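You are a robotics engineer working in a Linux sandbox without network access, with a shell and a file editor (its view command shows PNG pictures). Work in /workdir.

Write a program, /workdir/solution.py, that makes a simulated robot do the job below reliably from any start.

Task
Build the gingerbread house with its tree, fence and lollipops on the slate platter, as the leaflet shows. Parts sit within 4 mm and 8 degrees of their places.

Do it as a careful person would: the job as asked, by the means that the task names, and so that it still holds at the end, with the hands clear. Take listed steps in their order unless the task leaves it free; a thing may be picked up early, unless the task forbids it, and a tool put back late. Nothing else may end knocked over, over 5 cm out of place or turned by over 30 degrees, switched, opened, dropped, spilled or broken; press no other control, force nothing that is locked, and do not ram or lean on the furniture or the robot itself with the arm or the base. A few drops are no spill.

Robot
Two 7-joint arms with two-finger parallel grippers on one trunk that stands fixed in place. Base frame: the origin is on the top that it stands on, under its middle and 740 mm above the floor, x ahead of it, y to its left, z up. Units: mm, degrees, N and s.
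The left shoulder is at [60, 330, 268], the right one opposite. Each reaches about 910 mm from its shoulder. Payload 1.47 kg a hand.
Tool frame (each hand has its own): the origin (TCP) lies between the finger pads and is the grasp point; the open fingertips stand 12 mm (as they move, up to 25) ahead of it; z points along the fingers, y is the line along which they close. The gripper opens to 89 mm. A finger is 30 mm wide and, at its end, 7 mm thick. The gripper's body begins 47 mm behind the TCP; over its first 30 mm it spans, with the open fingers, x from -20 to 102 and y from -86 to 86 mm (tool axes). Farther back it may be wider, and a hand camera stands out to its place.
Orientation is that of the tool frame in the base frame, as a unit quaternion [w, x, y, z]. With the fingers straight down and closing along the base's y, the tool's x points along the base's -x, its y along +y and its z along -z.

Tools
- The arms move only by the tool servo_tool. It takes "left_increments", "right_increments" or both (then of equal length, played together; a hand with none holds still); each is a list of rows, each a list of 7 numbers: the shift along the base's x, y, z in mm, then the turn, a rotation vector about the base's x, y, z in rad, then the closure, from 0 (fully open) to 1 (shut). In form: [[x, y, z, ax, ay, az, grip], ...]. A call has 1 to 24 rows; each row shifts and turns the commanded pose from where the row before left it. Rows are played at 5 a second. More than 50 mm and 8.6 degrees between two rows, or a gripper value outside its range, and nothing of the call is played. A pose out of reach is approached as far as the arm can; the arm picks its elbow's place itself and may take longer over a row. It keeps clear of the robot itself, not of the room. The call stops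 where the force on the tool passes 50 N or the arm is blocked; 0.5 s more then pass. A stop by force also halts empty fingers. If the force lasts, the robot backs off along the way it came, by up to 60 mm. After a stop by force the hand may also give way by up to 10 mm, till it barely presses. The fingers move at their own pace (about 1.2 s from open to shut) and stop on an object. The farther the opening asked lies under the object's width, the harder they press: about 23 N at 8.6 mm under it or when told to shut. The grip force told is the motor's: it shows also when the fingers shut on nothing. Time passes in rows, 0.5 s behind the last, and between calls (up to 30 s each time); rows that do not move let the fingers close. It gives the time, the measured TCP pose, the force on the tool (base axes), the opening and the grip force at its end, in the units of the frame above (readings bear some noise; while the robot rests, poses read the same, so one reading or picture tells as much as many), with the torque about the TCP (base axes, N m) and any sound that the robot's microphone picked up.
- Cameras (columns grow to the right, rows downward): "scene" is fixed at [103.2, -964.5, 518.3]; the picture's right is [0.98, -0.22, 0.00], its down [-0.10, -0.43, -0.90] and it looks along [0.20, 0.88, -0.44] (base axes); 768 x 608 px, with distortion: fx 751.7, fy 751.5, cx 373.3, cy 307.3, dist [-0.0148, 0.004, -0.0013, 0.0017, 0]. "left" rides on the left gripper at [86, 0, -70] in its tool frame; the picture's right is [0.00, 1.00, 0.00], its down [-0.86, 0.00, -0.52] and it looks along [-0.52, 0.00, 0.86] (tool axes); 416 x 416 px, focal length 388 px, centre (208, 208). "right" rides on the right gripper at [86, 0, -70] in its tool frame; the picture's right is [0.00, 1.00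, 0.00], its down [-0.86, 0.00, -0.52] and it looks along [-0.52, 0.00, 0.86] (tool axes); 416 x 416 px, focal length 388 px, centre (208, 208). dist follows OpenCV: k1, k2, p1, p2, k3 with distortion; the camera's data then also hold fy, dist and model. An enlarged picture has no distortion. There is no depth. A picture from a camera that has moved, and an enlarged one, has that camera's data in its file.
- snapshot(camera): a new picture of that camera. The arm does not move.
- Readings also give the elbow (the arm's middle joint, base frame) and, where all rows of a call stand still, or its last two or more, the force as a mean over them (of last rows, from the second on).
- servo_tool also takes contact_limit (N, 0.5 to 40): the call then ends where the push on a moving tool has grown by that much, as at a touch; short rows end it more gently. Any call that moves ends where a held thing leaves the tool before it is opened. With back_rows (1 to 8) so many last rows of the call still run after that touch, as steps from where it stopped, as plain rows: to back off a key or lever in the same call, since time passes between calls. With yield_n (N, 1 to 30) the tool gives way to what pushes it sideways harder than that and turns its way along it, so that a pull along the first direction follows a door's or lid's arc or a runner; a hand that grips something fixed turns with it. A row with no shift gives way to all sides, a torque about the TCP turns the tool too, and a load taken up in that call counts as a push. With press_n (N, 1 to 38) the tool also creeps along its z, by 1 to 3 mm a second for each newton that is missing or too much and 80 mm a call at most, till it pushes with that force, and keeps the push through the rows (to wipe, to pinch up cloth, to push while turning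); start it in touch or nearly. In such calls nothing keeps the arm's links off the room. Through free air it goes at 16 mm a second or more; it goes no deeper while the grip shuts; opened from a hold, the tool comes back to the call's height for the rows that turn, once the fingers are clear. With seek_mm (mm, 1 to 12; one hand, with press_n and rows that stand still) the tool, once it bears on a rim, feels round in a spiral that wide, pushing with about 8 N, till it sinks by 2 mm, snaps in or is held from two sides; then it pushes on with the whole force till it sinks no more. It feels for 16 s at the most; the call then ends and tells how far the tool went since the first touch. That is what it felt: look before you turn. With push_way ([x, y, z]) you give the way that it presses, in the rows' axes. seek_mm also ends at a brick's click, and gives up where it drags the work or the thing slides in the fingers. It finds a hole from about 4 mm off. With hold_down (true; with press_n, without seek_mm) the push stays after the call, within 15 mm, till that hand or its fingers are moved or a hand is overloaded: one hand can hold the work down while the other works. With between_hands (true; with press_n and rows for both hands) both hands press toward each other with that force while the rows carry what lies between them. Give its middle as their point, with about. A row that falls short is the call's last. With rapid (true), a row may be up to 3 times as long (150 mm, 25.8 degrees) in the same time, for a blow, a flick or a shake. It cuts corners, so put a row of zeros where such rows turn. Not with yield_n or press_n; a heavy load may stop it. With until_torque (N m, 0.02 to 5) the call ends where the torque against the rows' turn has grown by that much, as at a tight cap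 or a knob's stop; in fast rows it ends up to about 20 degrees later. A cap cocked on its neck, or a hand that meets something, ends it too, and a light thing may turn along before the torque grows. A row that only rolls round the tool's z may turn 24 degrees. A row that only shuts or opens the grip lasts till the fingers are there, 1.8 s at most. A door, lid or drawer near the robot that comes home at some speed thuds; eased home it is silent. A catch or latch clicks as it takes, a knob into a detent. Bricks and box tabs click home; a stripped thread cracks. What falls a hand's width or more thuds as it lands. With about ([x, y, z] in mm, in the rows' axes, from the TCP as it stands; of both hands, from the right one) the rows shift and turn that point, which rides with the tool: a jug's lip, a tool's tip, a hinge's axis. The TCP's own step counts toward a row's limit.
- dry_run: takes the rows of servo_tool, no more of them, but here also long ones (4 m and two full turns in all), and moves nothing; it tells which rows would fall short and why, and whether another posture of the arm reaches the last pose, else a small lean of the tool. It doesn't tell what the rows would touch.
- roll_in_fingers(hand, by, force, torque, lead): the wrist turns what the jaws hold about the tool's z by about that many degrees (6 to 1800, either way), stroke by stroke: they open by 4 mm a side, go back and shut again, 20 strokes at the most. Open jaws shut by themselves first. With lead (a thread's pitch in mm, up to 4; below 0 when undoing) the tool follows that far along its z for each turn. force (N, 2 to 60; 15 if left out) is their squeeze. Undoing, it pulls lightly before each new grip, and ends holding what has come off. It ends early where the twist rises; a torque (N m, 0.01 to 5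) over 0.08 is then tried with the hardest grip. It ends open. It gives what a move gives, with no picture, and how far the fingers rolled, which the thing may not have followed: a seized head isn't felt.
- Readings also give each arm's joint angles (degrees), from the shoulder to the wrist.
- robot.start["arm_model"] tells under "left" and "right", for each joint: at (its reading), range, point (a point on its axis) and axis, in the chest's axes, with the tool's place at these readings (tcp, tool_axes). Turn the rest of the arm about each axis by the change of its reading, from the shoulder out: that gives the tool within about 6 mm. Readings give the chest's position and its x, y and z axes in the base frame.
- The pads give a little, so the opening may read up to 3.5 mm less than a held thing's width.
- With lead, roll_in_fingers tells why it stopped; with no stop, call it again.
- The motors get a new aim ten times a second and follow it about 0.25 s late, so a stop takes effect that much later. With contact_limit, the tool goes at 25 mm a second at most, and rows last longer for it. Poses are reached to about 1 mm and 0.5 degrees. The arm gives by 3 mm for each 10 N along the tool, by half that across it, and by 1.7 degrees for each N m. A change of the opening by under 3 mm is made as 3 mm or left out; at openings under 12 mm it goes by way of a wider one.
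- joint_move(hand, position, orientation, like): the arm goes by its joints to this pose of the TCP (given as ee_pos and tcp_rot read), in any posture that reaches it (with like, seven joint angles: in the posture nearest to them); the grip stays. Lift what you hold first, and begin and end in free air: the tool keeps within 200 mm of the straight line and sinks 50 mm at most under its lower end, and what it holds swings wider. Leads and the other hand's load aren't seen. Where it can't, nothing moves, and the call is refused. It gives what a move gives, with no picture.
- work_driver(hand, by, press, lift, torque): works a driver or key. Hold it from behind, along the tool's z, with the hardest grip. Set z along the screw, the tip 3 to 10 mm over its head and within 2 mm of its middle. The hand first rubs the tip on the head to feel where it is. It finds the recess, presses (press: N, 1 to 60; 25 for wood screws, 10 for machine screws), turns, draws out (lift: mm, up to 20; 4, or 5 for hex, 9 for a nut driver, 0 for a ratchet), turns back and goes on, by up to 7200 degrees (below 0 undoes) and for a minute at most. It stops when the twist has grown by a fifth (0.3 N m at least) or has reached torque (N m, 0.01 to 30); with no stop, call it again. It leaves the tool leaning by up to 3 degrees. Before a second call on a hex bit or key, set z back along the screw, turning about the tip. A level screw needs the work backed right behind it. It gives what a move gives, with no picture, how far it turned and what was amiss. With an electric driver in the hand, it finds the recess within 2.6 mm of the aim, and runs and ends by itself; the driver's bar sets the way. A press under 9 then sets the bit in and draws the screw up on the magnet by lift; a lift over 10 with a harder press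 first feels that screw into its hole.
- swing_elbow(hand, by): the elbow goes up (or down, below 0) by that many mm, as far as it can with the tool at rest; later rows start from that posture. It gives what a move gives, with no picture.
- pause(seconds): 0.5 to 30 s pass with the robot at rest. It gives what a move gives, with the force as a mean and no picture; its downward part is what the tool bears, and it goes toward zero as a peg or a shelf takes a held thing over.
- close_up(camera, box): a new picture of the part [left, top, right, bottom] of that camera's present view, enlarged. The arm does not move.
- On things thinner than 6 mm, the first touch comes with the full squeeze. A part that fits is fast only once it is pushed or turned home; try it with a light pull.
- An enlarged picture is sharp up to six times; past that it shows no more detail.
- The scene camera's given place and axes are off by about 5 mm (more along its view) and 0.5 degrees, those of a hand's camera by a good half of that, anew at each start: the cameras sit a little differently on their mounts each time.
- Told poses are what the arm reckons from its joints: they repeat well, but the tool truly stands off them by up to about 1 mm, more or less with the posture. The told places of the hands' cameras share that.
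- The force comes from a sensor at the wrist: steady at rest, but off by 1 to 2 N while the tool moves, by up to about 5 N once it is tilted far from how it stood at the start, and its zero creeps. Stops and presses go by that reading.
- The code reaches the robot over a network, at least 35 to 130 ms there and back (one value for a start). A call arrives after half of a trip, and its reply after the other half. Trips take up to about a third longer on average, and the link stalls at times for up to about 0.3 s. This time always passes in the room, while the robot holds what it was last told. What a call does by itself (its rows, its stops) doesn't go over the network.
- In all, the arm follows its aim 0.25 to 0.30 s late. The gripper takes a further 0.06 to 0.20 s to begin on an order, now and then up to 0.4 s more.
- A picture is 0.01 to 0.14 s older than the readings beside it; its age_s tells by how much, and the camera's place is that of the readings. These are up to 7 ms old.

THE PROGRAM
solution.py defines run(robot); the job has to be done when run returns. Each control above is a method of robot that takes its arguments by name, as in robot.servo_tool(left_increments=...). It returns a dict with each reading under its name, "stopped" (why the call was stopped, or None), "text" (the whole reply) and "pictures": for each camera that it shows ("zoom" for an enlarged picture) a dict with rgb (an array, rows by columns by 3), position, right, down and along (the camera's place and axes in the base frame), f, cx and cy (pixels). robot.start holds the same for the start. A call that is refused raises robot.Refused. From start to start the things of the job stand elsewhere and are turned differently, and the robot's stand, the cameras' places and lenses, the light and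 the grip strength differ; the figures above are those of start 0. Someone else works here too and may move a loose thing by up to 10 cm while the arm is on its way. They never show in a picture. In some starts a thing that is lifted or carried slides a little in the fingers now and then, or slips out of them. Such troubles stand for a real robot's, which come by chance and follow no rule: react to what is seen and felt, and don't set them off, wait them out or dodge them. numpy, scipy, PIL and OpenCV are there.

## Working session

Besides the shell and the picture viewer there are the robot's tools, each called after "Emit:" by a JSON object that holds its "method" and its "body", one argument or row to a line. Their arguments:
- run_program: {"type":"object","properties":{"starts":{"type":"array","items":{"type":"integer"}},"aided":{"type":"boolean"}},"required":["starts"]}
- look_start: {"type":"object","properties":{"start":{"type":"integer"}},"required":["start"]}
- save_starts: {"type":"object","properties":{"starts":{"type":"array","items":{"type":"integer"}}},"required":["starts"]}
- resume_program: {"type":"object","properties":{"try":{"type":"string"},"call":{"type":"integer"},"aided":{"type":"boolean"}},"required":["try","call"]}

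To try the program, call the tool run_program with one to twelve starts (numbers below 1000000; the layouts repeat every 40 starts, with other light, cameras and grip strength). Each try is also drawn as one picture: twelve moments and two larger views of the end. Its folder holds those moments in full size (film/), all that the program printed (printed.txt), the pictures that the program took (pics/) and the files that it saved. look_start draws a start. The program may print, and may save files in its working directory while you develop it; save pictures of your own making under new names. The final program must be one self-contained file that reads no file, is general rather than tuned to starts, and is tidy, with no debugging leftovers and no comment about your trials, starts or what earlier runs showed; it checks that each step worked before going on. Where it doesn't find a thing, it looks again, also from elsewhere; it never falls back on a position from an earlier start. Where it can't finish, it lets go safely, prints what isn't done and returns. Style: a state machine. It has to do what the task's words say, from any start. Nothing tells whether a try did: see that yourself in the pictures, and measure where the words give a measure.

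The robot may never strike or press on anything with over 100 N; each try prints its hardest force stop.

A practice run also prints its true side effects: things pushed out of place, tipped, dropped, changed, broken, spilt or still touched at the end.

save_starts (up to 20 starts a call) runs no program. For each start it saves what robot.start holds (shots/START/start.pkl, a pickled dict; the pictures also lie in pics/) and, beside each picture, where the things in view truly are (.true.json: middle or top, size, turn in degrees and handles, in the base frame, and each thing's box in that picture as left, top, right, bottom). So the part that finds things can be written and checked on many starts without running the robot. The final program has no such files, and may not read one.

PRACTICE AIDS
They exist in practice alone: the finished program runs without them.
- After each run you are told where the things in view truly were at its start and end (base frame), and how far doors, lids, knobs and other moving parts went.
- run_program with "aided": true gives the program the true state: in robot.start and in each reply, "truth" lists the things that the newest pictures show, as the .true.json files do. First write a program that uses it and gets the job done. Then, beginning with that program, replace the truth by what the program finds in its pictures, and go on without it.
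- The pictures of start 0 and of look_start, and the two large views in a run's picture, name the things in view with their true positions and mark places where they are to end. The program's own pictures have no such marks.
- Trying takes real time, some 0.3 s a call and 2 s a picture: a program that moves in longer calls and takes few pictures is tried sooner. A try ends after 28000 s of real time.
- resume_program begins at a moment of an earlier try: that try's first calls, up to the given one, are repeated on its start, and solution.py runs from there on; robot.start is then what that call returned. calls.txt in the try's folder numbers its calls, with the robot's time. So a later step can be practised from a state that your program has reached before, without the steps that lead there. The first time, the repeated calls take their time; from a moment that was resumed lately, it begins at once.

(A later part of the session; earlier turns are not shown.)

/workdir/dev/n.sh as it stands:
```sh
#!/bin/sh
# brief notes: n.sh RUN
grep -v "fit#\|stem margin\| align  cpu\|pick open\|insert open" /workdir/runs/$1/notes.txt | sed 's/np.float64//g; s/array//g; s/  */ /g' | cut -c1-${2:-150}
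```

Emit:
{"method": "run_program", "body": {
  "starts": [57,59,63,53,69,66],
  "aided": true
}}

```text
start 57: the program ran to its end; ended at 1573 s after 804 calls; force stops 0; side effects: none; picture: runs/049_start57/film.png
truly, at the start (base frame, mm): slate platter middle [367.0, -115.0, 12.0], turned -89.0 degrees; gingerbread side wall middle [337.0, 131.0, 36.0], turned -90.0 degrees; gingerbread side wall middle [375.0, 131.0, 36.0], turned -90.0 degrees; gingerbread door gable middle [413.0, 131.0, 52.0], turned -90.0 degrees; gingerbread back gable middle [451.0, 131.0, 52.0], turned -90.0 degrees; gingerbread roof panel middle [200.0, 61.0, 11.0], turned -69.0 degrees; gingerbread roof panel middle [191.0, -341.0, 11.0], turned -172.0 degrees; striped candy stick middle [226.0, -47.0, 12.0], turned -35.0 degrees; forked tree biscuit middle [398.0, -328.0, 37.0], turned -91.0 degrees; pointed tree biscuit middle [436.0, -329.0, 45.0], turned -91.0 degrees; fence biscuit middle [360.0, -328.0, 26.0], turned -91.0 degrees; orange lollipop middle [494.0, -340.0, 6.0], turned 9.0 degrees; orange lollipop middle [489.0, -217.0, 6.0], turned 34.0 degrees; garden biscuit holder middle [379.0, -328.0, 12.0], turned -91.0 degrees; wall biscuit holder middle [394.0, 131.0, 9.0], turned -90.0 degrees; stick rest middle [226.0, -47.0, 6.0], turned -125.0 degrees
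truly, at the end (base frame, mm): slate platter middle [367.0, -115.0, 12.0], turned -89.0 degrees; gingerbread side wall middle [385.0, -106.0, 40.0], turned -178.0 degrees; gingerbread side wall middle [383.0, -34.0, 40.0], turned 1.0 degrees; gingerbread door gable middle [347.0, -71.0, 56.0], turned -88.0 degrees; gingerbread back gable middle [420.0, -69.0, 56.0], turned -89.0 degrees; gingerbread roof panel middle [383.0, -38.0, 90.0], turned -89.0 degrees; gingerbread roof panel middle [385.0, -101.0, 90.0], turned -89.0 degrees; striped candy stick middle [384.0, -70.0, 107.0], turned 91.0 degrees; forked tree biscuit middle [405.0, -192.0, 41.0], turned -88.0 degrees; pointed tree biscuit middle [405.0, -193.0, 49.0], turned 2.0 degrees; fence biscuit middle [318.0, -191.0, 30.0], turned -88.0 degrees; orange lollipop middle [303.0, -110.0, 38.0], turned -168.0 degrees; orange lollipop middle [300.0, -33.0, 38.0], turned 22.0 degrees; green biscuit cutter middle [380.0, 330.0, 16.0], turned 25.0 degrees; stoneware crock middle [360.0, 465.0, 22.0], turned -90.0 degrees; orange biscuit cutter middle [295.0, 270.0, 16.0], turned -21.0 degrees
left wall: the part has left the fingers
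back gable: the part has left the fingers
back gable: no free way for the right arm
back gable: the part has turned in the fingers
back gable: the part has left the fingers
door gable: the part has left the fingers
left roof: the part has left the fingers
forked tree: the part has left the fingers
left lollipop: the part has left the fingers
The house is built.

start 59: the program ran to its end; ended at 1873 s after 917 calls; force stops 0; side effects: none; picture: runs/049_start59/film.png
truly, at the start (base frame, mm): slate platter middle [341.0, -68.0, 12.0], turned -96.0 degrees; gingerbread side wall middle [318.0, 168.0, 36.0], turned -90.0 degrees; gingerbread side wall middle [356.0, 168.0, 36.0], turned -90.0 degrees; gingerbread door gable middle [394.0, 168.0, 52.0], turned -90.0 degrees; gingerbread back gable middle [432.0, 168.0, 52.0], turned -90.0 degrees; gingerbread roof panel middle [111.0, 178.0, 11.0], turned 45.0 degrees; gingerbread roof panel middle [177.0, -301.0, 11.0], turned 154.0 degrees; striped candy stick middle [167.0, -41.0, 12.0], turned -34.0 degrees; forked tree biscuit middle [445.0, -302.0, 37.0], turned -105.0 degrees; pointed tree biscuit middle [482.0, -311.0, 45.0], turned -105.0 degrees; fence biscuit middle [409.0, -292.0, 26.0], turned -105.0 degrees; orange lollipop middle [380.0, -319.0, 15.0], turned 169.0 degrees; orange lollipop middle [177.0, -176.0, 6.0], turned 32.0 degrees; gingerbread leaflet middle [575.0, 56.0, 133.0], turned -94.0 degrees; wall biscuit holder middle [375.0, 168.0, 9.0], turned -90.0 degrees; garden biscuit holder middle [427.0, -297.0, 12.0], turned -105.0 degrees
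truly, at the end (base frame, mm): slate platter middle [341.0, -68.0, 12.0], turned -96.0 degrees; gingerbread side wall middle [360.0, -62.0, 40.0], turned 174.0 degrees; gingerbread side wall middle [367.0, 10.0, 40.0], turned 174.0 degrees; gingerbread door gable middle [328.0, -22.0, 56.0], turned -96.0 degrees; gingerbread back gable middle [399.0, -30.0, 56.0], turned 84.0 degrees; gingerbread roof panel middle [366.0, 6.0, 90.0], turned -96.0 degrees; gingerbread roof panel middle [359.0, -57.0, 90.0], turned 84.0 degrees; striped candy stick middle [363.0, -26.0, 107.0], turned -96.0 degrees; forked tree biscuit middle [367.0, -149.0, 41.0], turned -96.0 degrees; pointed tree biscuit middle [367.0, -149.0, 49.0], turned -6.0 degrees; fence biscuit middle [281.0, -136.0, 30.0], turned 84.0 degrees; orange lollipop middle [278.0, -58.0, 38.0], turned 151.0 degrees; orange lollipop middle [286.0, 24.0, 38.0], turned 7.0 degrees; green biscuit cutter middle [330.0, 380.0, 16.0], turned 25.0 degrees; wooden lid middle [445.0, 440.0, 18.0], turned -90.0 degrees; orange biscuit cutter middle [245.0, 320.0, 16.0], turned -21.0 degrees
right wall: the part has left the fingers
back gable: the part has left the fingers
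left roof: the part has left the fingers
right roof: the part has left the fingers
forked tree: the part has left the fingers
pointed tree: the part has left the fingers
fence: the part has left the fingers
left lollipop: the part has left the fingers
The house is built.

start 63: the program ran to its end; ended at 1789 s after 935 calls; force stops 0; side effects: none; picture: runs/049_start63/film.png
truly, at the start (base frame, mm): slate platter middle [377.0, -299.0, 12.0], turned -88.0 degrees; gingerbread side wall middle [351.0, -92.0, 36.0], turned -70.0 degrees; gingerbread side wall middle [386.0, -79.0, 36.0], turned -70.0 degrees; gingerbread door gable middle [422.0, -67.0, 52.0], turned -70.0 degrees; gingerbread back gable middle [458.0, -54.0, 52.0], turned -70.0 degrees; gingerbread roof panel middle [190.0, -163.0, 11.0], turned -166.0 degrees; gingerbread roof panel middle [162.0, -582.0, 11.0], turned -87.0 degrees; striped candy stick middle [227.0, -355.0, 12.0], turned 24.0 degrees; forked tree biscuit middle [408.0, -537.0, 37.0], turned -92.0 degrees; pointed tree biscuit middle [446.0, -538.0, 45.0], turned -92.0 degrees; fence biscuit middle [370.0, -536.0, 26.0], turned -92.0 degrees; orange lollipop middle [337.0, -537.0, 14.0], turned 34.0 degrees; orange lollipop middle [225.0, -445.0, 6.0], turned -19.0 degrees; wall biscuit holder middle [404.0, -73.0, 9.0], turned -70.0 degrees; green biscuit cutter middle [380.0, 130.0, 16.0], turned 25.0 degrees; orange biscuit cutter middle [295.0, 70.0, 16.0], turned -21.0 degrees
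truly, at the end (base frame, mm): slate platter middle [377.0, -299.0, 12.0], turned -88.0 degrees; gingerbread side wall middle [392.0, -217.0, 40.0], turned -178.0 degrees; gingerbread side wall middle [395.0, -289.0, 40.0], turned 2.0 degrees; gingerbread door gable middle [358.0, -254.0, 56.0], turned 91.0 degrees; gingerbread back gable middle [429.0, -252.0, 56.0], turned -88.0 degrees; gingerbread roof panel middle [393.0, -285.0, 90.0], turned -88.0 degrees; gingerbread roof panel middle [392.0, -221.0, 90.0], turned -88.0 degrees; striped candy stick middle [393.0, -253.0, 107.0], turned 92.0 degrees; forked tree biscuit middle [414.0, -375.0, 41.0], turned -88.0 degrees; pointed tree biscuit middle [414.0, -376.0, 49.0], turned -179.0 degrees; fence biscuit middle [328.0, -376.0, 30.0], turned 92.0 degrees; orange lollipop middle [314.0, -297.0, 38.0], turned 107.0 degrees; orange lollipop middle [311.0, -215.0, 38.0], turned -119.0 degrees; teal biscuit cutter middle [390.0, 400.0, 16.0], turned 48.0 degrees; pink biscuit cutter middle [260.0, 375.0, 16.0], turned -67.0 degrees; yellow biscuit cutter middle [295.0, 460.0, 16.0], turned 2.0 degrees
right wall: the part has left the fingers
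back gable: the part has left the fingers
door gable: the part has left the fingers
pointed tree: the part has left the fingers
pointed tree: the fingers did not get to the part
pointed tree: the part has left the fingers
fence: the part has left the fingers
left lollipop: the part has left the fingers
right lollipop: the part has left the fingers
right lollipop: the part has left the fingers
The house is built.

start 53: the program ran to its end; ended at 1931 s after 1000 calls; force stops 0; side effects: none; picture: runs/049_start53/film.png
truly, at the start (base frame, mm): slate platter middle [370.0, -110.0, 12.0], turned -90.0 degrees; gingerbread side wall middle [339.0, 103.0, 36.0], turned -88.0 degrees; gingerbread side wall middle [377.0, 105.0, 36.0], turned -88.0 degrees; gingerbread door gable middle [415.0, 107.0, 52.0], turned -88.0 degrees; gingerbread back gable middle [452.0, 108.0, 52.0], turned -88.0 degrees; gingerbread roof panel middle [143.0, 52.0, 11.0], turned 101.0 degrees; gingerbread roof panel middle [192.0, -332.0, 11.0], turned 64.0 degrees; striped candy stick middle [240.0, -200.0, 12.0], turned -10.0 degrees; forked tree biscuit middle [416.0, -352.0, 37.0], turned -94.0 degrees; pointed tree biscuit middle [454.0, -355.0, 45.0], turned -94.0 degrees; fence biscuit middle [378.0, -349.0, 26.0], turned -94.0 degrees; orange lollipop middle [176.0, -161.0, 6.0], turned -67.0 degrees; orange lollipop middle [418.0, -286.0, 10.0], turned 121.0 degrees; gingerbread leaflet middle [594.0, -103.0, 133.0], turned -91.0 degrees; wall biscuit holder middle [396.0, 106.0, 9.0], turned -88.0 degrees; garden biscuit holder middle [397.0, -351.0, 12.0], turned -94.0 degrees
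truly, at the end (base frame, mm): slate platter middle [370.0, -110.0, 12.0], turned -90.0 degrees; gingerbread side wall middle [388.0, -101.0, 40.0], turned -180.0 degrees; gingerbread side wall middle [387.0, -29.0, 40.0], turned -180.0 degrees; gingerbread door gable middle [351.0, -65.0, 56.0], turned -90.0 degrees; gingerbread back gable middle [424.0, -65.0, 56.0], turned 90.0 degrees; gingerbread roof panel middle [388.0, -34.0, 90.0], turned -90.0 degrees; gingerbread roof panel middle [388.0, -97.0, 90.0], turned -90.0 degrees; striped candy stick middle [387.0, -65.0, 107.0], turned -90.0 degrees; forked tree biscuit middle [405.0, -189.0, 41.0], turned -90.0 degrees; pointed tree biscuit middle [406.0, -189.0, 49.0], turned 1.0 degrees; fence biscuit middle [318.0, -185.0, 30.0], turned -89.0 degrees; orange lollipop middle [305.0, -26.0, 38.0], turned 20.0 degrees; orange lollipop middle [260.0, -124.0, 6.0], turned 89.0 degrees; green biscuit cutter middle [380.0, 330.0, 16.0], turned 25.0 degrees; wooden lid middle [495.0, 390.0, 18.0], turned -90.0 degrees; white biscuit cutter middle [485.0, 535.0, 16.0], turned 71.0 degrees
back gable: the part has left the fingers
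left roof: the part has left the fingers
right roof: the fingers closed on nothing
right roof: the part has left the fingers
forked tree: the part has left the fingers
pointed tree: the part has left the fingers
left lollipop: the part has left the fingers
right lollipop: the part has left the fingers
right lollipop: no free way for the left arm
right lollipop: no free way for the left arm
right lollipop: no free way for the left arm
right lollipop: no free way for the left arm
right lollipop: no free way for the left arm
right lollipop: no free way for the left arm
right lollipop: no free way for the left arm
right lollipop: no free way for the left arm
right lollipop: no free way for the left arm
right lollipop: no free way for the left arm
right lollipop: no free way for the left arm
right lollipop: no free way for the left arm
right lollipop: no free way for the left arm
Not done: right lollipop.

start 69: the program ran to its end; ended at 2334 s after 1040 calls; force stops 0; side effects: none; picture: runs/049_start69/film.png
truly, at the start (base frame, mm): slate platter middle [341.0, -68.0, 12.0], turned -84.0 degrees; gingerbread side wall middle [279.0, 159.0, 36.0], turned -94.0 degrees; gingerbread side wall middle [317.0, 157.0, 36.0], turned -94.0 degrees; gingerbread door gable middle [355.0, 154.0, 52.0], turned -94.0 degrees; gingerbread back gable middle [393.0, 152.0, 52.0], turned -94.0 degrees; gingerbread roof panel middle [138.0, 166.0, 11.0], turned 50.0 degrees; gingerbread roof panel middle [177.0, -258.0, 11.0], turned -30.0 degrees; striped candy stick middle [186.0, -84.0, 12.0], turned 15.0 degrees; forked tree biscuit middle [379.0, -296.0, 37.0], turned -91.0 degrees; pointed tree biscuit middle [417.0, -297.0, 45.0], turned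 -91.0 degrees; fence biscuit middle [341.0, -296.0, 26.0], turned -91.0 degrees; orange lollipop middle [461.0, -242.0, 6.0], turned 3.0 degrees; orange lollipop middle [65.0, -5.0, 6.0], turned 22.0 degrees; garden biscuit holder middle [360.0, -296.0, 12.0], turned -91.0 degrees; gingerbread leaflet middle [593.0, -50.0, 133.0], turned -92.0 degrees; wall biscuit holder middle [336.0, 155.0, 9.0], turned -94.0 degrees
truly, at the end (base frame, mm): slate platter middle [341.0, -68.0, 12.0], turned -84.0 degrees; gingerbread side wall middle [358.0, -58.0, 40.0], turned -174.0 degrees; gingerbread side wall middle [351.0, 14.0, 40.0], turned -174.0 degrees; gingerbread door gable middle [318.0, -26.0, 56.0], turned -84.0 degrees; gingerbread back gable middle [390.0, -18.0, 56.0], turned -84.0 degrees; gingerbread roof panel middle [351.0, 10.0, 90.0], turned -84.0 degrees; gingerbread roof panel middle [358.0, -53.0, 90.0], turned -84.0 degrees; striped candy stick middle [354.0, -22.0, 107.0], turned -84.0 degrees; forked tree biscuit middle [383.0, -142.0, 41.0], turned -84.0 degrees; pointed tree biscuit middle [384.0, -142.0, 49.0], turned -174.0 degrees; fence biscuit middle [297.0, -148.0, 30.0], turned -84.0 degrees; orange lollipop middle [108.0, -278.0, 6.0], turned -117.0 degrees; orange lollipop middle [269.0, 9.0, 38.0], turned 47.0 degrees; green biscuit cutter middle [330.0, 380.0, 16.0], turned 25.0 degrees; wooden lid middle [445.0, 440.0, 18.0], turned -90.0 degrees; purple biscuit cutter middle [210.0, 400.0, 16.0], turned -90.0 degrees
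back gable: the part has left the fingers
left roof: the part has left the fingers
right roof: the part has left the fingers
right roof: the part has turned in the fingers
candy stick: the part has left the fingers
pointed tree: the part has left the fingers
fence: the part has left the fingers
left lollipop: the part has left the fingers
left lollipop: the part has left the fingers
left lollipop: the right arm fell short: None
right lollipop: no part is in sight and in reach
right lollipop: no part is in sight and in reach
right lollipop: no part is in sight and in reach
right lollipop: no part is in sight and in reach
right lollipop: no part is in sight and in reach
right lollipop: no part is in sight and in reach
right lollipop: no part is in sight and in reach
right lollipop: no part is in sight and in reach
right lollipop: no part is in sight and in reach
right lollipop: no part is in sight and in reach
right lollipop: no part is in sight and in reach
right lollipop: no part is in sight and in reach
right lollipop: no part is in sight and in reach
right lollipop: no part is in sight and in reach
Not done: right lollipop.

start 66: the program ran to its end; ended at 1685 s after 881 calls; force stops 0; side effects: none; picture: runs/049_start66/film.png
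truly, at the start (base frame, mm): slate platter middle [313.0, -60.0, 12.0], turned -89.0 degrees; gingerbread side wall middle [283.0, 179.0, 36.0], turned -93.0 degrees; gingerbread side wall middle [321.0, 177.0, 36.0], turned -93.0 degrees; gingerbread door gable middle [359.0, 175.0, 52.0], turned -93.0 degrees; gingerbread back gable middle [396.0, 172.0, 52.0], turned -93.0 degrees; gingerbread roof panel middle [150.0, 160.0, 11.0], turned -84.0 degrees; gingerbread roof panel middle [230.0, -279.0, 11.0], turned -174.0 degrees; forked tree biscuit middle [382.0, -283.0, 37.0], turned -87.0 degrees; pointed tree biscuit middle [420.0, -281.0, 45.0], turned -87.0 degrees; fence biscuit middle [344.0, -286.0, 26.0], turned -87.0 degrees; orange lollipop middle [75.0, -4.0, 6.0], turned 136.0 degrees; orange lollipop middle [432.0, 5.0, 6.0], turned 39.0 degrees; garden biscuit holder middle [363.0, -284.0, 12.0], turned -87.0 degrees; wall biscuit holder middle [340.0, 176.0, 9.0], turned -93.0 degrees; gingerbread leaflet middle [587.0, -96.0, 133.0], turned -89.0 degrees; green biscuit cutter middle [330.0, 380.0, 16.0], turned 25.0 degrees
truly, at the end (base frame, mm): slate platter middle [314.0, -60.0, 12.0], turned -89.0 degrees; gingerbread side wall middle [331.0, -51.0, 40.0], turned -179.0 degrees; gingerbread side wall middle [330.0, 21.0, 40.0], turned -179.0 degrees; gingerbread door gable middle [295.0, -15.0, 56.0], turned -89.0 degrees; gingerbread back gable middle [367.0, -14.0, 56.0], turned -89.0 degrees; gingerbread roof panel middle [329.0, 17.0, 90.0], turned -89.0 degrees; gingerbread roof panel middle [331.0, -46.0, 90.0], turned 91.0 degrees; striped candy stick middle [331.0, -15.0, 107.0], turned -89.0 degrees; forked tree biscuit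 middle [349.0, -138.0, 41.0], turned 91.0 degrees; pointed tree biscuit middle [349.0, -137.0, 49.0], turned 1.0 degrees; fence biscuit middle [263.0, -136.0, 30.0], turned -90.0 degrees; orange lollipop middle [251.0, -55.0, 38.0], turned 62.0 degrees; orange lollipop middle [248.0, 22.0, 38.0], turned -46.0 degrees; green biscuit cutter middle [330.0, 380.0, 16.0], turned 25.0 degrees; wooden lid middle [445.0, 440.0, 18.0], turned -90.0 degrees; orange biscuit cutter middle [245.0, 320.0, 16.0], turned -21.0 degrees
left roof: the part has left the fingers
right roof: the part does not sit right
candy stick: the part has left the fingers
candy stick: no part is in sight and in reach
candy stick: the part had to be nudged
candy stick: the part had to be nudged
candy stick: the part had to be nudged
forked tree: the part has left the fingers
pointed tree: the part has left the fingers
fence: the part has left the fingers
left lollipop: the part has left the fingers
right lollipop: the part has left the fingers
The house is built.
```

```bash
cd /workdir/dev; sh n.sh 049_start53 | tail -42 | head -26; echo; sh n.sh 049_start69 | grep -A22 "== left lollipop" | tail -36 | cut -c1-170
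```

```text
 843 1647 REFUSED joint_move it found no way there; nothing moved
 843 1647 PRINT right lollipop: no free way for the left arm
 857 1673 == right lollipop left cost 7.7 width 19 
 863 1685 REFUSED joint_move it found no way there; nothing moved
 864 1685 REFUSED joint_move it found no way there; nothing moved
 865 1685 REFUSED joint_move it found no way there; nothing moved
 866 1685 REFUSED joint_move it found no way there; nothing moved
 866 1685 PRINT right lollipop: no free way for the left arm
 880 1715 == right lollipop left cost 5.7 width 19 
 887 1727 REFUSED joint_move it found no way there; nothing moved
 888 1727 REFUSED joint_move it found no way there; nothing moved
 889 1727 REFUSED joint_move it found no way there; nothing moved
 890 1727 REFUSED joint_move it found no way there; nothing moved
 890 1727 PRINT right lollipop: no free way for the left arm
 904 1760 search cpu 10
 904 1760 == right lollipop left cost 7.2 width 19 
 909 1768 REFUSED joint_move it found no way there; nothing moved
 910 1768 REFUSED joint_move it found no way there; nothing moved
 912 1770 REFUSED joint_move it found no way there; nothing moved
 913 1770 REFUSED joint_move it found no way there; nothing moved
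 913 1770 PRINT right lollipop: no free way for the left arm
 927 1796 == right lollipop left cost 9.7 width 19 
 933 1807 REFUSED joint_move it found no way there; nothing moved
 934 1807 REFUSED joint_move it found no way there; nothing moved
 935 1807 REFUSED joint_move it found no way there; nothing moved
 936 1807 REFUSED joint_move it found no way there; nothing moved

 631 1220 fallen#97 lollipop (([ 106.9, -279. , 6.6]), ([ 0.5, 0.9, -0. ]), ([ 0.8, -0.5, 0.2])) m0.92 cpu 3
 631 1220 TRUTH off 426 orange lollipop [531.0, -323.0, 7.0] tilt 80
 631 1220 choose cpu 32
 631 1220 == left lollipop right cost 7.7 width 19 RELAY
 641 1267 low carry n 7 fall mean 38 max 41 astray 7
 645 1274 == left lollipop right cost 1.6 width 19 
 657 1296 PRINT left lollipop: the part has left the fingers
 674 1329 fallen#104 lollipop (([177.5, -8.1, 6.6]), ([-0.5, 0.9, 0. ]), ([0.8, 0.5, 0.2])) m0.89 cpu 3
 674 1329 TRUTH off 113 orange lollipop [65.0, -5.0, 6.0] tilt 80
 674 1329 TRUTH off 71 orange lollipop [142.0, 53.0, 6.0] tilt 80
 674 1329 == fence left cost 0.3 width 6 
 688 1355 low carry n 4 fall mean 41 max 42 astray 8
 709 1378 check misfit 0.3 0.5 cpu 0
 709 1378 == left lollipop right cost 2.4 width 19 
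 722 1402 low carry n 17 fall mean 31 max 47 astray 8
 746 1430 check misfit 3.3 4.6 TRUE tilt [80, 4] cpu 0
 748 1432 PRINT left lollipop: the right arm fell short: None
 751 1440 REFUSED joint_move it found no way there; nothing moved
 752 1440 REFUSED joint_move it found no way there; nothing moved
 753 1440 REFUSED joint_move it found no way there; nothing moved
 754 1440 REFUSED joint_move it found no way there; nothing moved
 775 1477 search cpu 11
 775 1477 choose cpu 22
 775 1477 PRINT right lollipop: no part is in sight and in reach
 791 1527 fallen#122 lollipop (([ 107.2, -278.2, 6.6]), ([ 0.5, 0.8, -0. ]), ([ 0.8, -0.5, 0.2])) m0.86 cpu 3
 791 1527 choose cpu 21
 791 1527 PRINT right lollipop: no part is in sight and in reach
 811 1589 fallen#126 lollipop (([ 107.5, -278.2, 6.8]), ([ 0.5, 0.9, -0. ]), ([ 0.9, -0.5, 0.1])) m0.74 cpu 4
 811 1589 search cpu 9
 811 1589 choose cpu 16
 811 1589 PRINT right lollipop: no part is in sight and in reach
 832 1657 fallen#132 lollipop (([ 107.3, -278.5, 6.6]), ([0.5, 0.8, 0. ]), ([ 0.8, -0.5, 0.2])) m0.78 cpu 4
 832 1657 search cpu 14
 832 1657 choose cpu 22
 832 1657 PRINT right lollipop: no part is in sight and in reach
 848 1710 fallen#137 lollipop (([ 107.3, -278.1, 6.6]), ([0.5, 0.8, 0. ]), ([ 0.8, -0.5, 0.2])) m0.77 cpu 4
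```

```bash
cd /workdir/dev; cat src/05_rig.py; sed -n 1,207p src/03_arm.py
```

```text
# ----------------------------------------------------------------------------- motion


class Trouble(Exception):
    """A step did not work."""


class NoWay(Trouble):
    """An arm can't get where it is to go."""


PARKED = {"left": shift(360, 380, 400) @ turn(Z, 170) @ POINTING_DOWN,
          "right": shift(300, -520, 400) @ turn(Z, 170) @ POINTING_DOWN}
SLACK_GRIP = 1.0    # a lesser squeeze means that the fingers are empty
MAX_ROWS = 24


def increment(start, end, count=1):
    """The shift and turn of each of so many rows that lead from one pose to another."""
    return (np.concatenate([(end - start)[:3, 3], rotation_vector(start, end)]) / count).tolist()


class Rig:
    """The robot's controls, with the state of both arms kept up to date."""

    def __init__(self, robot):
        self.robot = robot
        self.arms = {side: Arm(robot.start, side) for side in ("left", "right")}
        self.parking, self.parked_volume = {}, {}
        for side, arm in self.arms.items():
            options = arm.postures(PARKED[side])
            self.parking[side] = options[np.argmin(arm.awkwardness(options))]
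            self.parked_volume[side] = arm.volume(hand_spheres(FULL_OPENING), self.parking[side])

    @property
    def holder(self):
        """The arm that holds a part, or None."""
        return next((arm for arm in self.arms.values() if arm.held is not None), None)

    def other(self, arm):
        return self.arms["left" if arm.side == "right" else "right"]

    def other_volume(self, arm, parked=False):
        other = self.other(arm)
        return self.parked_volume[other.side] if parked else other.volume(other.load())

    def call(self, control, **arguments):
        try:
            reply = getattr(self.robot, control)(**arguments)
        except self.robot.Refused as refusal:
            raise NoWay(f"{control} was refused: {refusal}")
        for arm in self.arms.values():
            arm.read(reply)
        if self.holder and self.holder.squeeze < SLACK_GRIP:
            raise Trouble("the part has left the fingers")
        return reply["stopped"]

    def rest(self, seconds=0.8):
        self.call("pause", seconds=seconds)

    def jaws(self, arm, opening):
        arm.closure = float(np.clip(1 - opening / FULL_OPENING, 0, 1))
        self.call("servo_tool", **{arm.side + "_increments": [[0, 0, 0, 0, 0, 0, arm.closure]]})

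    def glide(self, arm, tools, pace=25.0, **options):
        """Straight moves through tool poses, at most pace mm a row. Tells why it stopped, or None."""
        rows = []
        for a, b in zip([arm.tool, *tools], tools):
            distance, angle = gap(a, b)
            count = int(np.ceil(max(distance / pace, angle / 7.5, 1)))
            rows += [increment(a, b, count) + [arm.closure]] * count
        for first in range(0, len(rows), MAX_ROWS):
            stopped = self.call("servo_tool", **{arm.side + "_increments": rows[first:first + MAX_ROWS]}, **options)
            if stopped:
                return stopped
        return None

    def move(self, arm, tools, pace=25.0):
        """Like glide, through free air."""
        stopped = self.glide(arm, tools, pace)
        if stopped or gap(arm.tool, tools[-1])[0] > 6:
            raise Trouble(f"the {arm.side} arm fell short: {stopped}")

    def swing(self, arm, posture):
        """A move by the joints, in halves where the tool would stray far from a straight line."""
        tips = np.array([arm.tool_at(q)[:3, 3] for q in np.linspace(arm.joints, posture, 9)])
        astray = np.linalg.norm(tips - np.linspace(tips[0], tips[-1], 9), axis=1).max()
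        if astray > 120 or tips[:, 2].min() < min(tips[0, 2], tips[-1, 2]) - 25:
            self.swing(arm, (arm.joints + posture) / 2)
        tool = arm.tool_at(posture)
        x, y, z, w = Rotation.from_matrix(tool[:3, :3]).as_quat().tolist()
        stopped = self.call("joint_move", hand=arm.side, position=tool[:3, 3].tolist(),
                            orientation=[w, x, y, z], like=posture.tolist())
        if stopped:
            raise Trouble(f"the {arm.side} arm was stopped: {stopped}")

    def travel(self, arm, posture, things):
        """Brings an arm to a posture, clear of everything."""
        for detour in range(4):
            route = plan_route(arm, posture, things, self.other_volume(arm), detour)
            if route is None:
                break
            try:
                for stop in route:
                    if arm.astray(stop) > 4:
                        self.swing(arm, stop)
                    if arm.astray(stop) > 45:
                        raise NoWay("the arm chose another posture")
                return
            except NoWay:
                continue
        arm.shunned.append(posture)
        raise NoWay(f"no free way for the {arm.side} arm")

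    def can_follow(self, arm, tools):
        """Whether the robot tells that the arm gets through the tool poses."""
        stops = [arm.tool, *tools[::-1][::len(tools) // MAX_ROWS + 1][::-1]]
        rows = [increment(a, b) + [arm.closure] for a, b in zip(stops, stops[1:])]
        try:
            return "fall short" not in self.robot.dry_run(**{arm.side + "_increments": rows})["text"]
        except self.robot.Refused:
            return False

    def carry(self, arm, posture, things):
        """Like travel, but where it can, slowly and low: the parts are brittle and lightly held."""
        situation = arm, posture, things, self.other_volume(arm)
        routes = itertools.chain(itertools.islice(plan_low_routes(*situation), 4), plan_high_routes(*situation))
        tools = next((tools for tools in routes if self.can_follow(arm, tools)), None)
        self.move(arm, tools or [moved(arm.tool, 50 * Z)], 20)
        if not tools or arm.astray(posture) > 70:
            self.travel(arm, posture, things)

    def park(self, arm, things):
        """Takes an arm out of the way; the other one goes first where it bars the way."""
        other = self.other(arm)
        if arm.astray(self.parking[arm.side]) > 45:
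            try:
                self.travel(arm, self.parking[arm.side], things)
            except NoWay:
                self.travel(other, self.parking[other.side], things)
                self.travel(arm, self.parking[arm.side], things)


# ----------------------------------------------------------------------------- the arms

FULL_OPENING = 89.0
TALLEST_THING = 110.0
POINTING_DOWN = turn(Y, 180)
CAMERA_MOUNT = shift(86, 0, -70) @ turn(Y, -31.2) @ turn(Z, 90)


def tip_reach(opening):
    """How far the fingertips stand ahead of the TCP."""
    return np.sqrt(55.0 ** 2 - (opening / 2 - 8.5) ** 2) - 30.05


def hand_spheres(opening):
    """Spheres (x, y, z, radius) in the tool frame that fill the hand; the fingers come first."""
    half, tip = opening / 2, tip_reach(opening)
    rows = []
    for s in (-1, 1):
        rows += [(x, s * (half + 3.5), tip - z, 3.5) for x in (-11.5, -4, 4, 11.5) for z in (3.5, 10.5)]
        rows += [(x, s * (half + 6.5), tip - z, 6.5) for x in (-8.5, 0, 8.5) for z in (18, 28, 38)]
    for s in (-1, 1):
        rows += [(x, s * (half + y), tip - z, 8) for x in (-7, 7) for y, z in ((10, 45), (24, 60))]
        rows += [(0, s * (0.8 * half + 43), -45 - 0.4 * half, 12)]
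        rows += [(0, s * 27, -67, 26), (0, s * 22, -100, 31), (0, s * 12, -132, 38)]
    rows += [(0, 0, -67, 26), (0, 0, -170, 43), (0, 0, -210, 43), (0, 0, -250, 45)]
    rows += [(-46, 0, -103, 25), (62, 0, -107, 10), (93, 0, -82, 23)]
    return np.array(rows, float)


FINGER_SPHERES, HAND_SPHERES = 34, len(hand_spheres(FULL_OPENING))


def place_spheres(pose, spheres):
    return np.column_stack([apply(pose, spheres[:, :3]), spheres[:, 3]])


def lowest(spheres):
    return (spheres[..., 2] - spheres[..., 3]).min(-1)


def sphere_gap(a, b):
    """The least gap between two sets of spheres, for each leading index of a."""
    d = np.linalg.norm(a[..., :, None, :3] - b[..., None, :, :3], axis=-1)
    return (d - a[..., :, None, 3] - b[..., None, :, 3]).min((-1, -2))


class Arm:
    """Kinematics and state of one arm."""

    def __init__(self, start, side):
        model = start["arm_model"][side]
        chest = frame(np.array(start["chest axes"]).T, start["chest position"])
        self.side = side
        self.zero = np.array(model["at"], float)
        self.limits = np.array(model["range"], float)
        self.limits[1, 0] = -75            # the upper arm is not to lean far back
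        self.limits[5, 0] = 8              # nor the wrist to straighten and flip over
        self.points = apply(chest, model["point"])
        self.axes = unit(np.array(model["axis"]) @ chest[:3, :3].T)
        self.rest = chest @ frame(Rotation.from_matrix(np.array(model["tool_axes"]).T).as_matrix(), model["tcp"])
        self.shoulder = self.points[0]
        shoulder, _, top, elbow, wrist = self.points[:5]
        back = self.axes[4] * np.sign(dot(self.axes[4], elbow - wrist))
        self.body = [(1, shoulder + s * 40 * self.axes[1], 54) for s in (-1, 1)]
        self.body += [(2, shoulder + (top - shoulder) * k, 56) for k in (0.25, 0.5, 0.75)]
        self.body += [(2, elbow + s * 35 * self.axes[3], 54) for s in (-1, 1)]
        self.body += [(3, wrist + back * d, r) for d, r in ((310, 52), (240, 50), (170, 46), (100, 46))]
        self.body += [(4, wrist + s * 25 * self.axes[5], 46) for s in (-1, 1)]
        self.column = np.array([(*shoulder[:2], z, 54) for z in range(0, 270, 30)], float)
        self.correction = np.eye(4)        # the true camera in the frame of the told one
        self.calibrated = False
        self.cast = np.zeros(3)            # what the camera and the light add to all shades
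        self.closure = 0.0
        self.floor = TALLEST_THING + 20    # the hand travels over this height, where it can
        self.shunned = []                  # postures that led to trouble
        self.held = None                   # the thing in the fingers
        self.grip = None                   # and its pose in the tool frame
        self.read(start)

    def read(self, reply):
        w, x, y, z = reply[self.side + "_tcp_rot"]
        self.tool = frame(Rotation.from_quat([x, y, z, w]).as_matrix(), reply[self.side + "_ee_pos"])
        self.joints = np.array(reply[self.side + "_joint angles"], float)
        self.opening = float(np.clip(reply[self.side + "_width"], 0, FULL_OPENING))
        self.squeeze = reply[self.side + "_finger_force"]
        if self.held is not None:
            self.held.pose = self.tool @ self.grip

    def hold(self, thing):
        """Notes that a thing is in the fingers, at its present pose."""
        thing.ride(None)
        self.held, self.grip = thing, inverse(self.tool) @ thing.pose

    def pads(self):
        """The tool's axes between the ends of the finger pads."""
        return self.tool @ shift(z=tip_reach(self.opening) - 8)

    def links(self, postures):
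        """How each of the seven links is displaced from the model's posture."""
        pose, out = np.tile(np.eye(4), (len(postures), 1, 1)), []
        for i in range(7):
            step = np.tile(np.eye(4), (len(postures), 1, 1))
            step[:, :3, :3] = spin(self.axes[i], np.radians(postures[:, i] - self.zero[i]))
            step[:, :3, 3] = self.points[i] - step[:, :3, :3] @ self.points[i]
            pose = pose @ step
            out.append(pose)
        return out

    def tool_at(self, posture):
        return self.links(posture[None])[6][0] @ self.rest

    def spheres(self, postures, hand):
        """The links' spheres and the given spheres of the tool frame, at each posture."""
        links = self.links(postures)
        body = np.stack([links[i] @ np.append(p, 1) for i, p, _ in self.body], axis=1)
        body[..., 3] = [r for _, _, r in self.body]
        tools = links[6] @ self.rest
        centres = hand[:, :3] @ tools[:, :3, :3].transpose(0, 2, 1) + tools[:, None, :3, 3]
        radii = np.broadcast_to(hand[:, 3:], (len(postures), len(hand), 1))
        return body, np.concatenate([centres, radii], axis=-1)

    def load(self):
        """The spheres of the hand and of what it holds, in the tool frame."""
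        spheres = hand_spheres(self.opening)
        if self.held is None:
            return spheres
        return np.vstack([spheres, place_spheres(self.grip, self.held.model.spheres())])

    def volume(self, load=np.zeros((0, 4)), posture=None):
        """The spheres of the whole arm, with the given ones of the tool frame."""
        body, hand = self.spheres((self.joints if posture is None else posture)[None], load)
        return np.vstack([self.column, body[0], hand[0]])

    def astray(self, posture):
        """How far any part of the arm is from where it would be in a posture."""
        now, then = (self.volume(hand_spheres(FULL_OPENING), q) for q in (self.joints, posture))
        return np.linalg.norm(now - then, axis=1).max()

    def postures(self, tool):
        """All postures that reach a tool pose, for last-joint angles a degree apart."""
        a, s, w0, e0 = self.axes, self.shoulder, self.points[4], self.points[3]
        last = np.arange(self.limits[6, 0] + 5, self.limits[6, 1] - 4)
        whole = tool @ inverse(self.rest)
        wrist_turn = whole[:3, :3] @ spin(a[6], -np.radians(last - self.zero[6]))
        reach = wrist_turn @ (w0 - self.points[6]) + apply(whole, self.points[6]) - s
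        upper, fore = s - e0, w0 - e0
        cosine = (dot(upper, upper) + dot(fore, fore) - dot(reach, reach)) \
            / (2 * np.linalg.norm(upper) * np.linalg.norm(fore))
        inner = angle_about(a[3], upper, fore)
        bend = np.sign(inner) * np.arccos(np.clip(cosine, -1, 1)) - inner
        elbow_turn = spin(a[3], bend)
        u0, f0 = unit(elbow_turn @ fore - upper), elbow_turn @ a[4]
        u, sixth = unit(reach), wrist_turn @ a[5]
        cone = dot(u0, f0)[:, None]
        across = sixth - dot(sixth, u)[:, None] * u
        share = -cone * dot(sixth, u)[:, None] / np.maximum(np.linalg.norm(across, axis=1, keepdims=True), 1e-9)
        remainder = 1 - cone ** 2 - share ** 2
        possible = (np.abs(cosine) < 0.96) & (remainder[:, 0] > 0)

        def basis(first, second):
            third = unit(np.cross(first, second))
            return np.stack([first, np.cross(third, first), third], axis=-1)

        found = []
        for side, flip in itertools.product((-1, 1), repeat=2):
            f = cone * u + share * unit(across) + side * np.sqrt(np.abs(remainder)) * np.cross(u, unit(across))
            arm_turn = basis(u, f) @ basis(u0, f0).transpose(0, 2, 1)
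            third = arm_turn @ a[2]
            second = flip * unit(np.cross(a[0], third))
            first = angle_about(a[0], a[1], second)
            change = [first, angle_about(second, spin(a[0], first) @ a[2], third),
                      angle_about(third, second, arm_turn @ a[1]), bend,
                      angle_about(f, arm_turn @ elbow_turn @ a[5], sixth),
                      angle_about(sixth, f, wrist_turn @ a[6]) - angle_about(a[5], a[4], a[6])]
            q = np.column_stack([np.degrees(change).T + self.zero[:6], last])
            middle = self.limits.mean(1)
            found.append(((q - middle + 180) % 360 - 180 + middle)[possible])
        q = np.vstack(found)
        return q[((q > self.limits[:, 0] + 3) & (q < self.limits[:, 1] - 3)).all(1)]

    def follow(self, posture, tool):
        """The posture that the arm comes to from this one at a nearby tool pose, or None."""
        for _ in range(12):
            links = np.array(self.links(posture[None]))[:, 0]
            now = links[6] @ self.rest
            error = np.concatenate([(tool - now)[:3, 3] / 300, rotation_vector(now, tool)])
            if np.abs(error).max() < 1e-3:
                return posture if (np.abs(posture - self.limits.mean(1)) < np.ptp(self.limits, axis=1) / 2 - 2).all() else None
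            axes = dot(links[:, :3, :3], self.axes[:, None])
            points = dot(links[:, :3, :3], self.points[:, None]) + links[:, :3, 3]
            effect = np.hstack([np.cross(axes, now[:3, 3] - points) / 300, axes])
            step = effect @ np.linalg.solve(effect.T @ effect + 2e-3 * np.eye(6), error)
            posture = posture + np.degrees(step) * min(1, 0.3 / np.abs(step).max())
        return None

    def awkwardness(self, q):
        """Small for an arm with its elbow up and its joints well within their ranges."""
        spare = np.minimum(q - self.limits[:, 0], self.limits[:, 1] - q)
        spare[:, 3] = np.minimum(2 * spare[:, 3], q[:, 3] - 35)
        return ((np.maximum(25 - spare, 0) / 15) ** 2).sum(1) + (q[:, 2] / 70) ** 2 + (q[:, 4] / 110) ** 2 \
            + (q[:, 1] * np.sin(np.radians(q[:, 2])) / 35) ** 2

    def reluctance(self, q):
        """The cost of postures: their awkwardness, and more near those that led to trouble."""
        return self.awkwardness(q) + sum(4.0 * (np.abs(q - posture).max(1) < 12) for posture in self.shunned)
```

```bash
cd /workdir/dev; sh n.sh 049_start53 | grep -B3 -A12 "== right lollipop" | head -40; cat t16.py; python3 t16.py 049_start53 855 868 left
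```

```text
 631 1278 low carry n 22 fall mean 36 max 56 astray 24
 654 1306 check misfit 2.4 3.8 TRUE tilt [2, 92] cpu 0
 654 1306 choose cpu 18
 654 1306 == right lollipop right cost 4.1 width 19 RELAY
 669 1355 INJECTED DROP at [ 245.3 -156.8 44.5] fall 34
 670 1356 PRINT right lollipop: the part has left the fingers
 686 1382 fallen#104 lollipop (([ 259. , -123.9, 6.6]), ([ 0.3, -1. , -0. ]), ([-0.9, -0.3, 0.2])) m0.93 cpu 4
 686 1382 TRUTH off 226 orange lollipop [417.0, -286.0, 10.0] tilt 92
 686 1382 == right lollipop left cost 3.1 width 19 
 692 1396 REFUSED joint_move it found no way there; nothing moved
 693 1396 REFUSED joint_move it found no way there; nothing moved
 696 1399 REFUSED joint_move it found no way there; nothing moved
 698 1401 REFUSED joint_move it found no way there; nothing moved
 698 1401 PRINT right lollipop: no free way for the left arm
 713 1426 == right lollipop left cost 3.1 width 19 
 718 1436 REFUSED joint_move it found no way there; nothing moved
 719 1436 REFUSED joint_move it found no way there; nothing moved
 720 1436 REFUSED joint_move it found no way there; nothing moved
 723 1440 REFUSED joint_move it found no way there; nothing moved
 723 1440 PRINT right lollipop: no free way for the left arm
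 736 1466 == right lollipop left cost 6.3 width 19 
 743 1478 REFUSED joint_move it found no way there; nothing moved
 744 1478 REFUSED joint_move it found no way there; nothing moved
 746 1479 REFUSED joint_move it found no way there; nothing moved
 747 1479 REFUSED joint_move it found no way there; nothing moved
 747 1479 PRINT right lollipop: no free way for the left arm
 761 1508 == right lollipop left cost 3.3 width 19 
 766 1518 REFUSED joint_move it found no way there; nothing moved
 767 1518 REFUSED joint_move it found no way there; nothing moved
 769 1519 REFUSED joint_move it found no way there; nothing moved
 771 1522 REFUSED joint_move it found no way there; nothing moved
 771 1522 PRINT right lollipop: no free way for the left arm
 785 1549 == right lollipop left cost 6.6 width 19 
 791 1560 REFUSED joint_move it found no way there; nothing moved
 792 1560 REFUSED joint_move it found no way there; nothing moved
 793 1560 REFUSED joint_move it found no way there; nothing moved
 797 1566 REFUSED joint_move it found no way there; nothing moved
 797 1566 PRINT right lollipop: no free way for the left arm
 810 1593 == right lollipop left cost 3.8 width 19 
 817 1606 REFUSED joint_move it found no way there; nothing moved
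from lib import *
import pickle,sys
np.set_printoptions(precision=1,suppress=True,linewidth=200)
D=pickle.load(open('/workdir/runs/%s/log.pkl'%sys.argv[1],'rb'))
a,b=int(sys.argv[2]),int(sys.argv[3])
for i in range(a,b):
    n,arg,r=D['calls'][i]
    if isinstance(r,str): print(i,n,r); continue
    side=arg.get('hand') or ('left' if 'left_increments' in arg else 'right' if 'right_increments' in arg else arg.get('camera') or sys.argv[4])
    w,x,y,z=r.get(side+'_tcp_rot',[1,0,0,0]); R=Rotation.from_quat([x,y,z,w]).as_matrix()
    print(i,n,side,r.get('time'),r.get(side+'_ee_pos'),'z',np.round(R[:,2],2).tolist(),'y',np.round(R[:,1],2).tolist(),'F',r.get(side+'_contact_force'),r.get(side+'_width'),r.get(side+'_finger_force'),r.get('stopped'),[l for l in r.get('text','').split('\n') if 'sound' in l.lower() or 'heard' in l.lower()])
for l in []:
    if a-8<=l['call']<=b+3:
        print(l['call'],l['name'],[(t['name'],t.get('middle') or t.get('top'),t.get('tilt')) for t in l['truth'] or [] if 'lolli' in t['name']],[(p[:3,3],p[:3,2]*100) for k,p,s in l['things'] if k=='lollipop'])
855 pause left 1673.3 [359.9, 380.0, 400.2] z [0.0, -0.0, -1.0] y [-0.18, -0.98, -0.0] F [0.1, -0.1, -0.3] 34.1 0.0 None []
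856 snapshot right None None z [0.0, 0.0, 1.0] y [0.0, 1.0, 0.0] F None None None None []
857 joint_move right 1676.3 [186.7, -165.5, 445.0] z [-0.05, -0.02, -1.0] y [-0.5, 0.87, 0.0] F [1.1, 0.4, 0.4] 36.7 0.0 None []
858 joint_move right 1679.6 [299.5, -520.7, 399.7] z [0.0, 0.0, -1.0] y [-0.18, -0.98, -0.0] F [1.1, 0.4, 0.7] 36.7 0.1 None []
859 servo_tool left 1680.4 [359.9, 380.0, 400.2] z [0.0, -0.0, -1.0] y [-0.18, -0.98, -0.0] F [0.0, -0.1, -0.5] 34.1 0.1 None []
860 joint_move left 1682.8 [407.1, 97.6, 226.6] z [-0.19, 0.05, -0.98] y [-0.98, -0.07, 0.19] F [0.0, -0.4, -0.4] 34.1 0.1 None []
861 joint_move left 1685.2 [214.6, -138.0, 169.1] z [0.37, 0.12, -0.92] y [-0.31, 0.95, -0.0] F [-0.1, -0.2, -0.5] 34.1 0.1 None []
862 joint_move it found no way there; nothing moved
863 joint_move it found no way there; nothing moved
864 joint_move it found no way there; nothing moved
865 joint_move it found no way there; nothing moved
866 joint_move left 1688.1 [410.3, 102.4, 235.8] z [-0.15, 0.05, -0.99] y [-0.99, -0.08, 0.15] F [0.1, -0.3, -0.4] 34.1 0.0 None []
867 joint_move left 1690.7 [360.2, 380.3, 400.4] z [0.0, -0.0, -1.0] y [-0.17, -0.99, 0.0] F [0.1, -0.3, -0.4] 34.1 0.1 None []
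```

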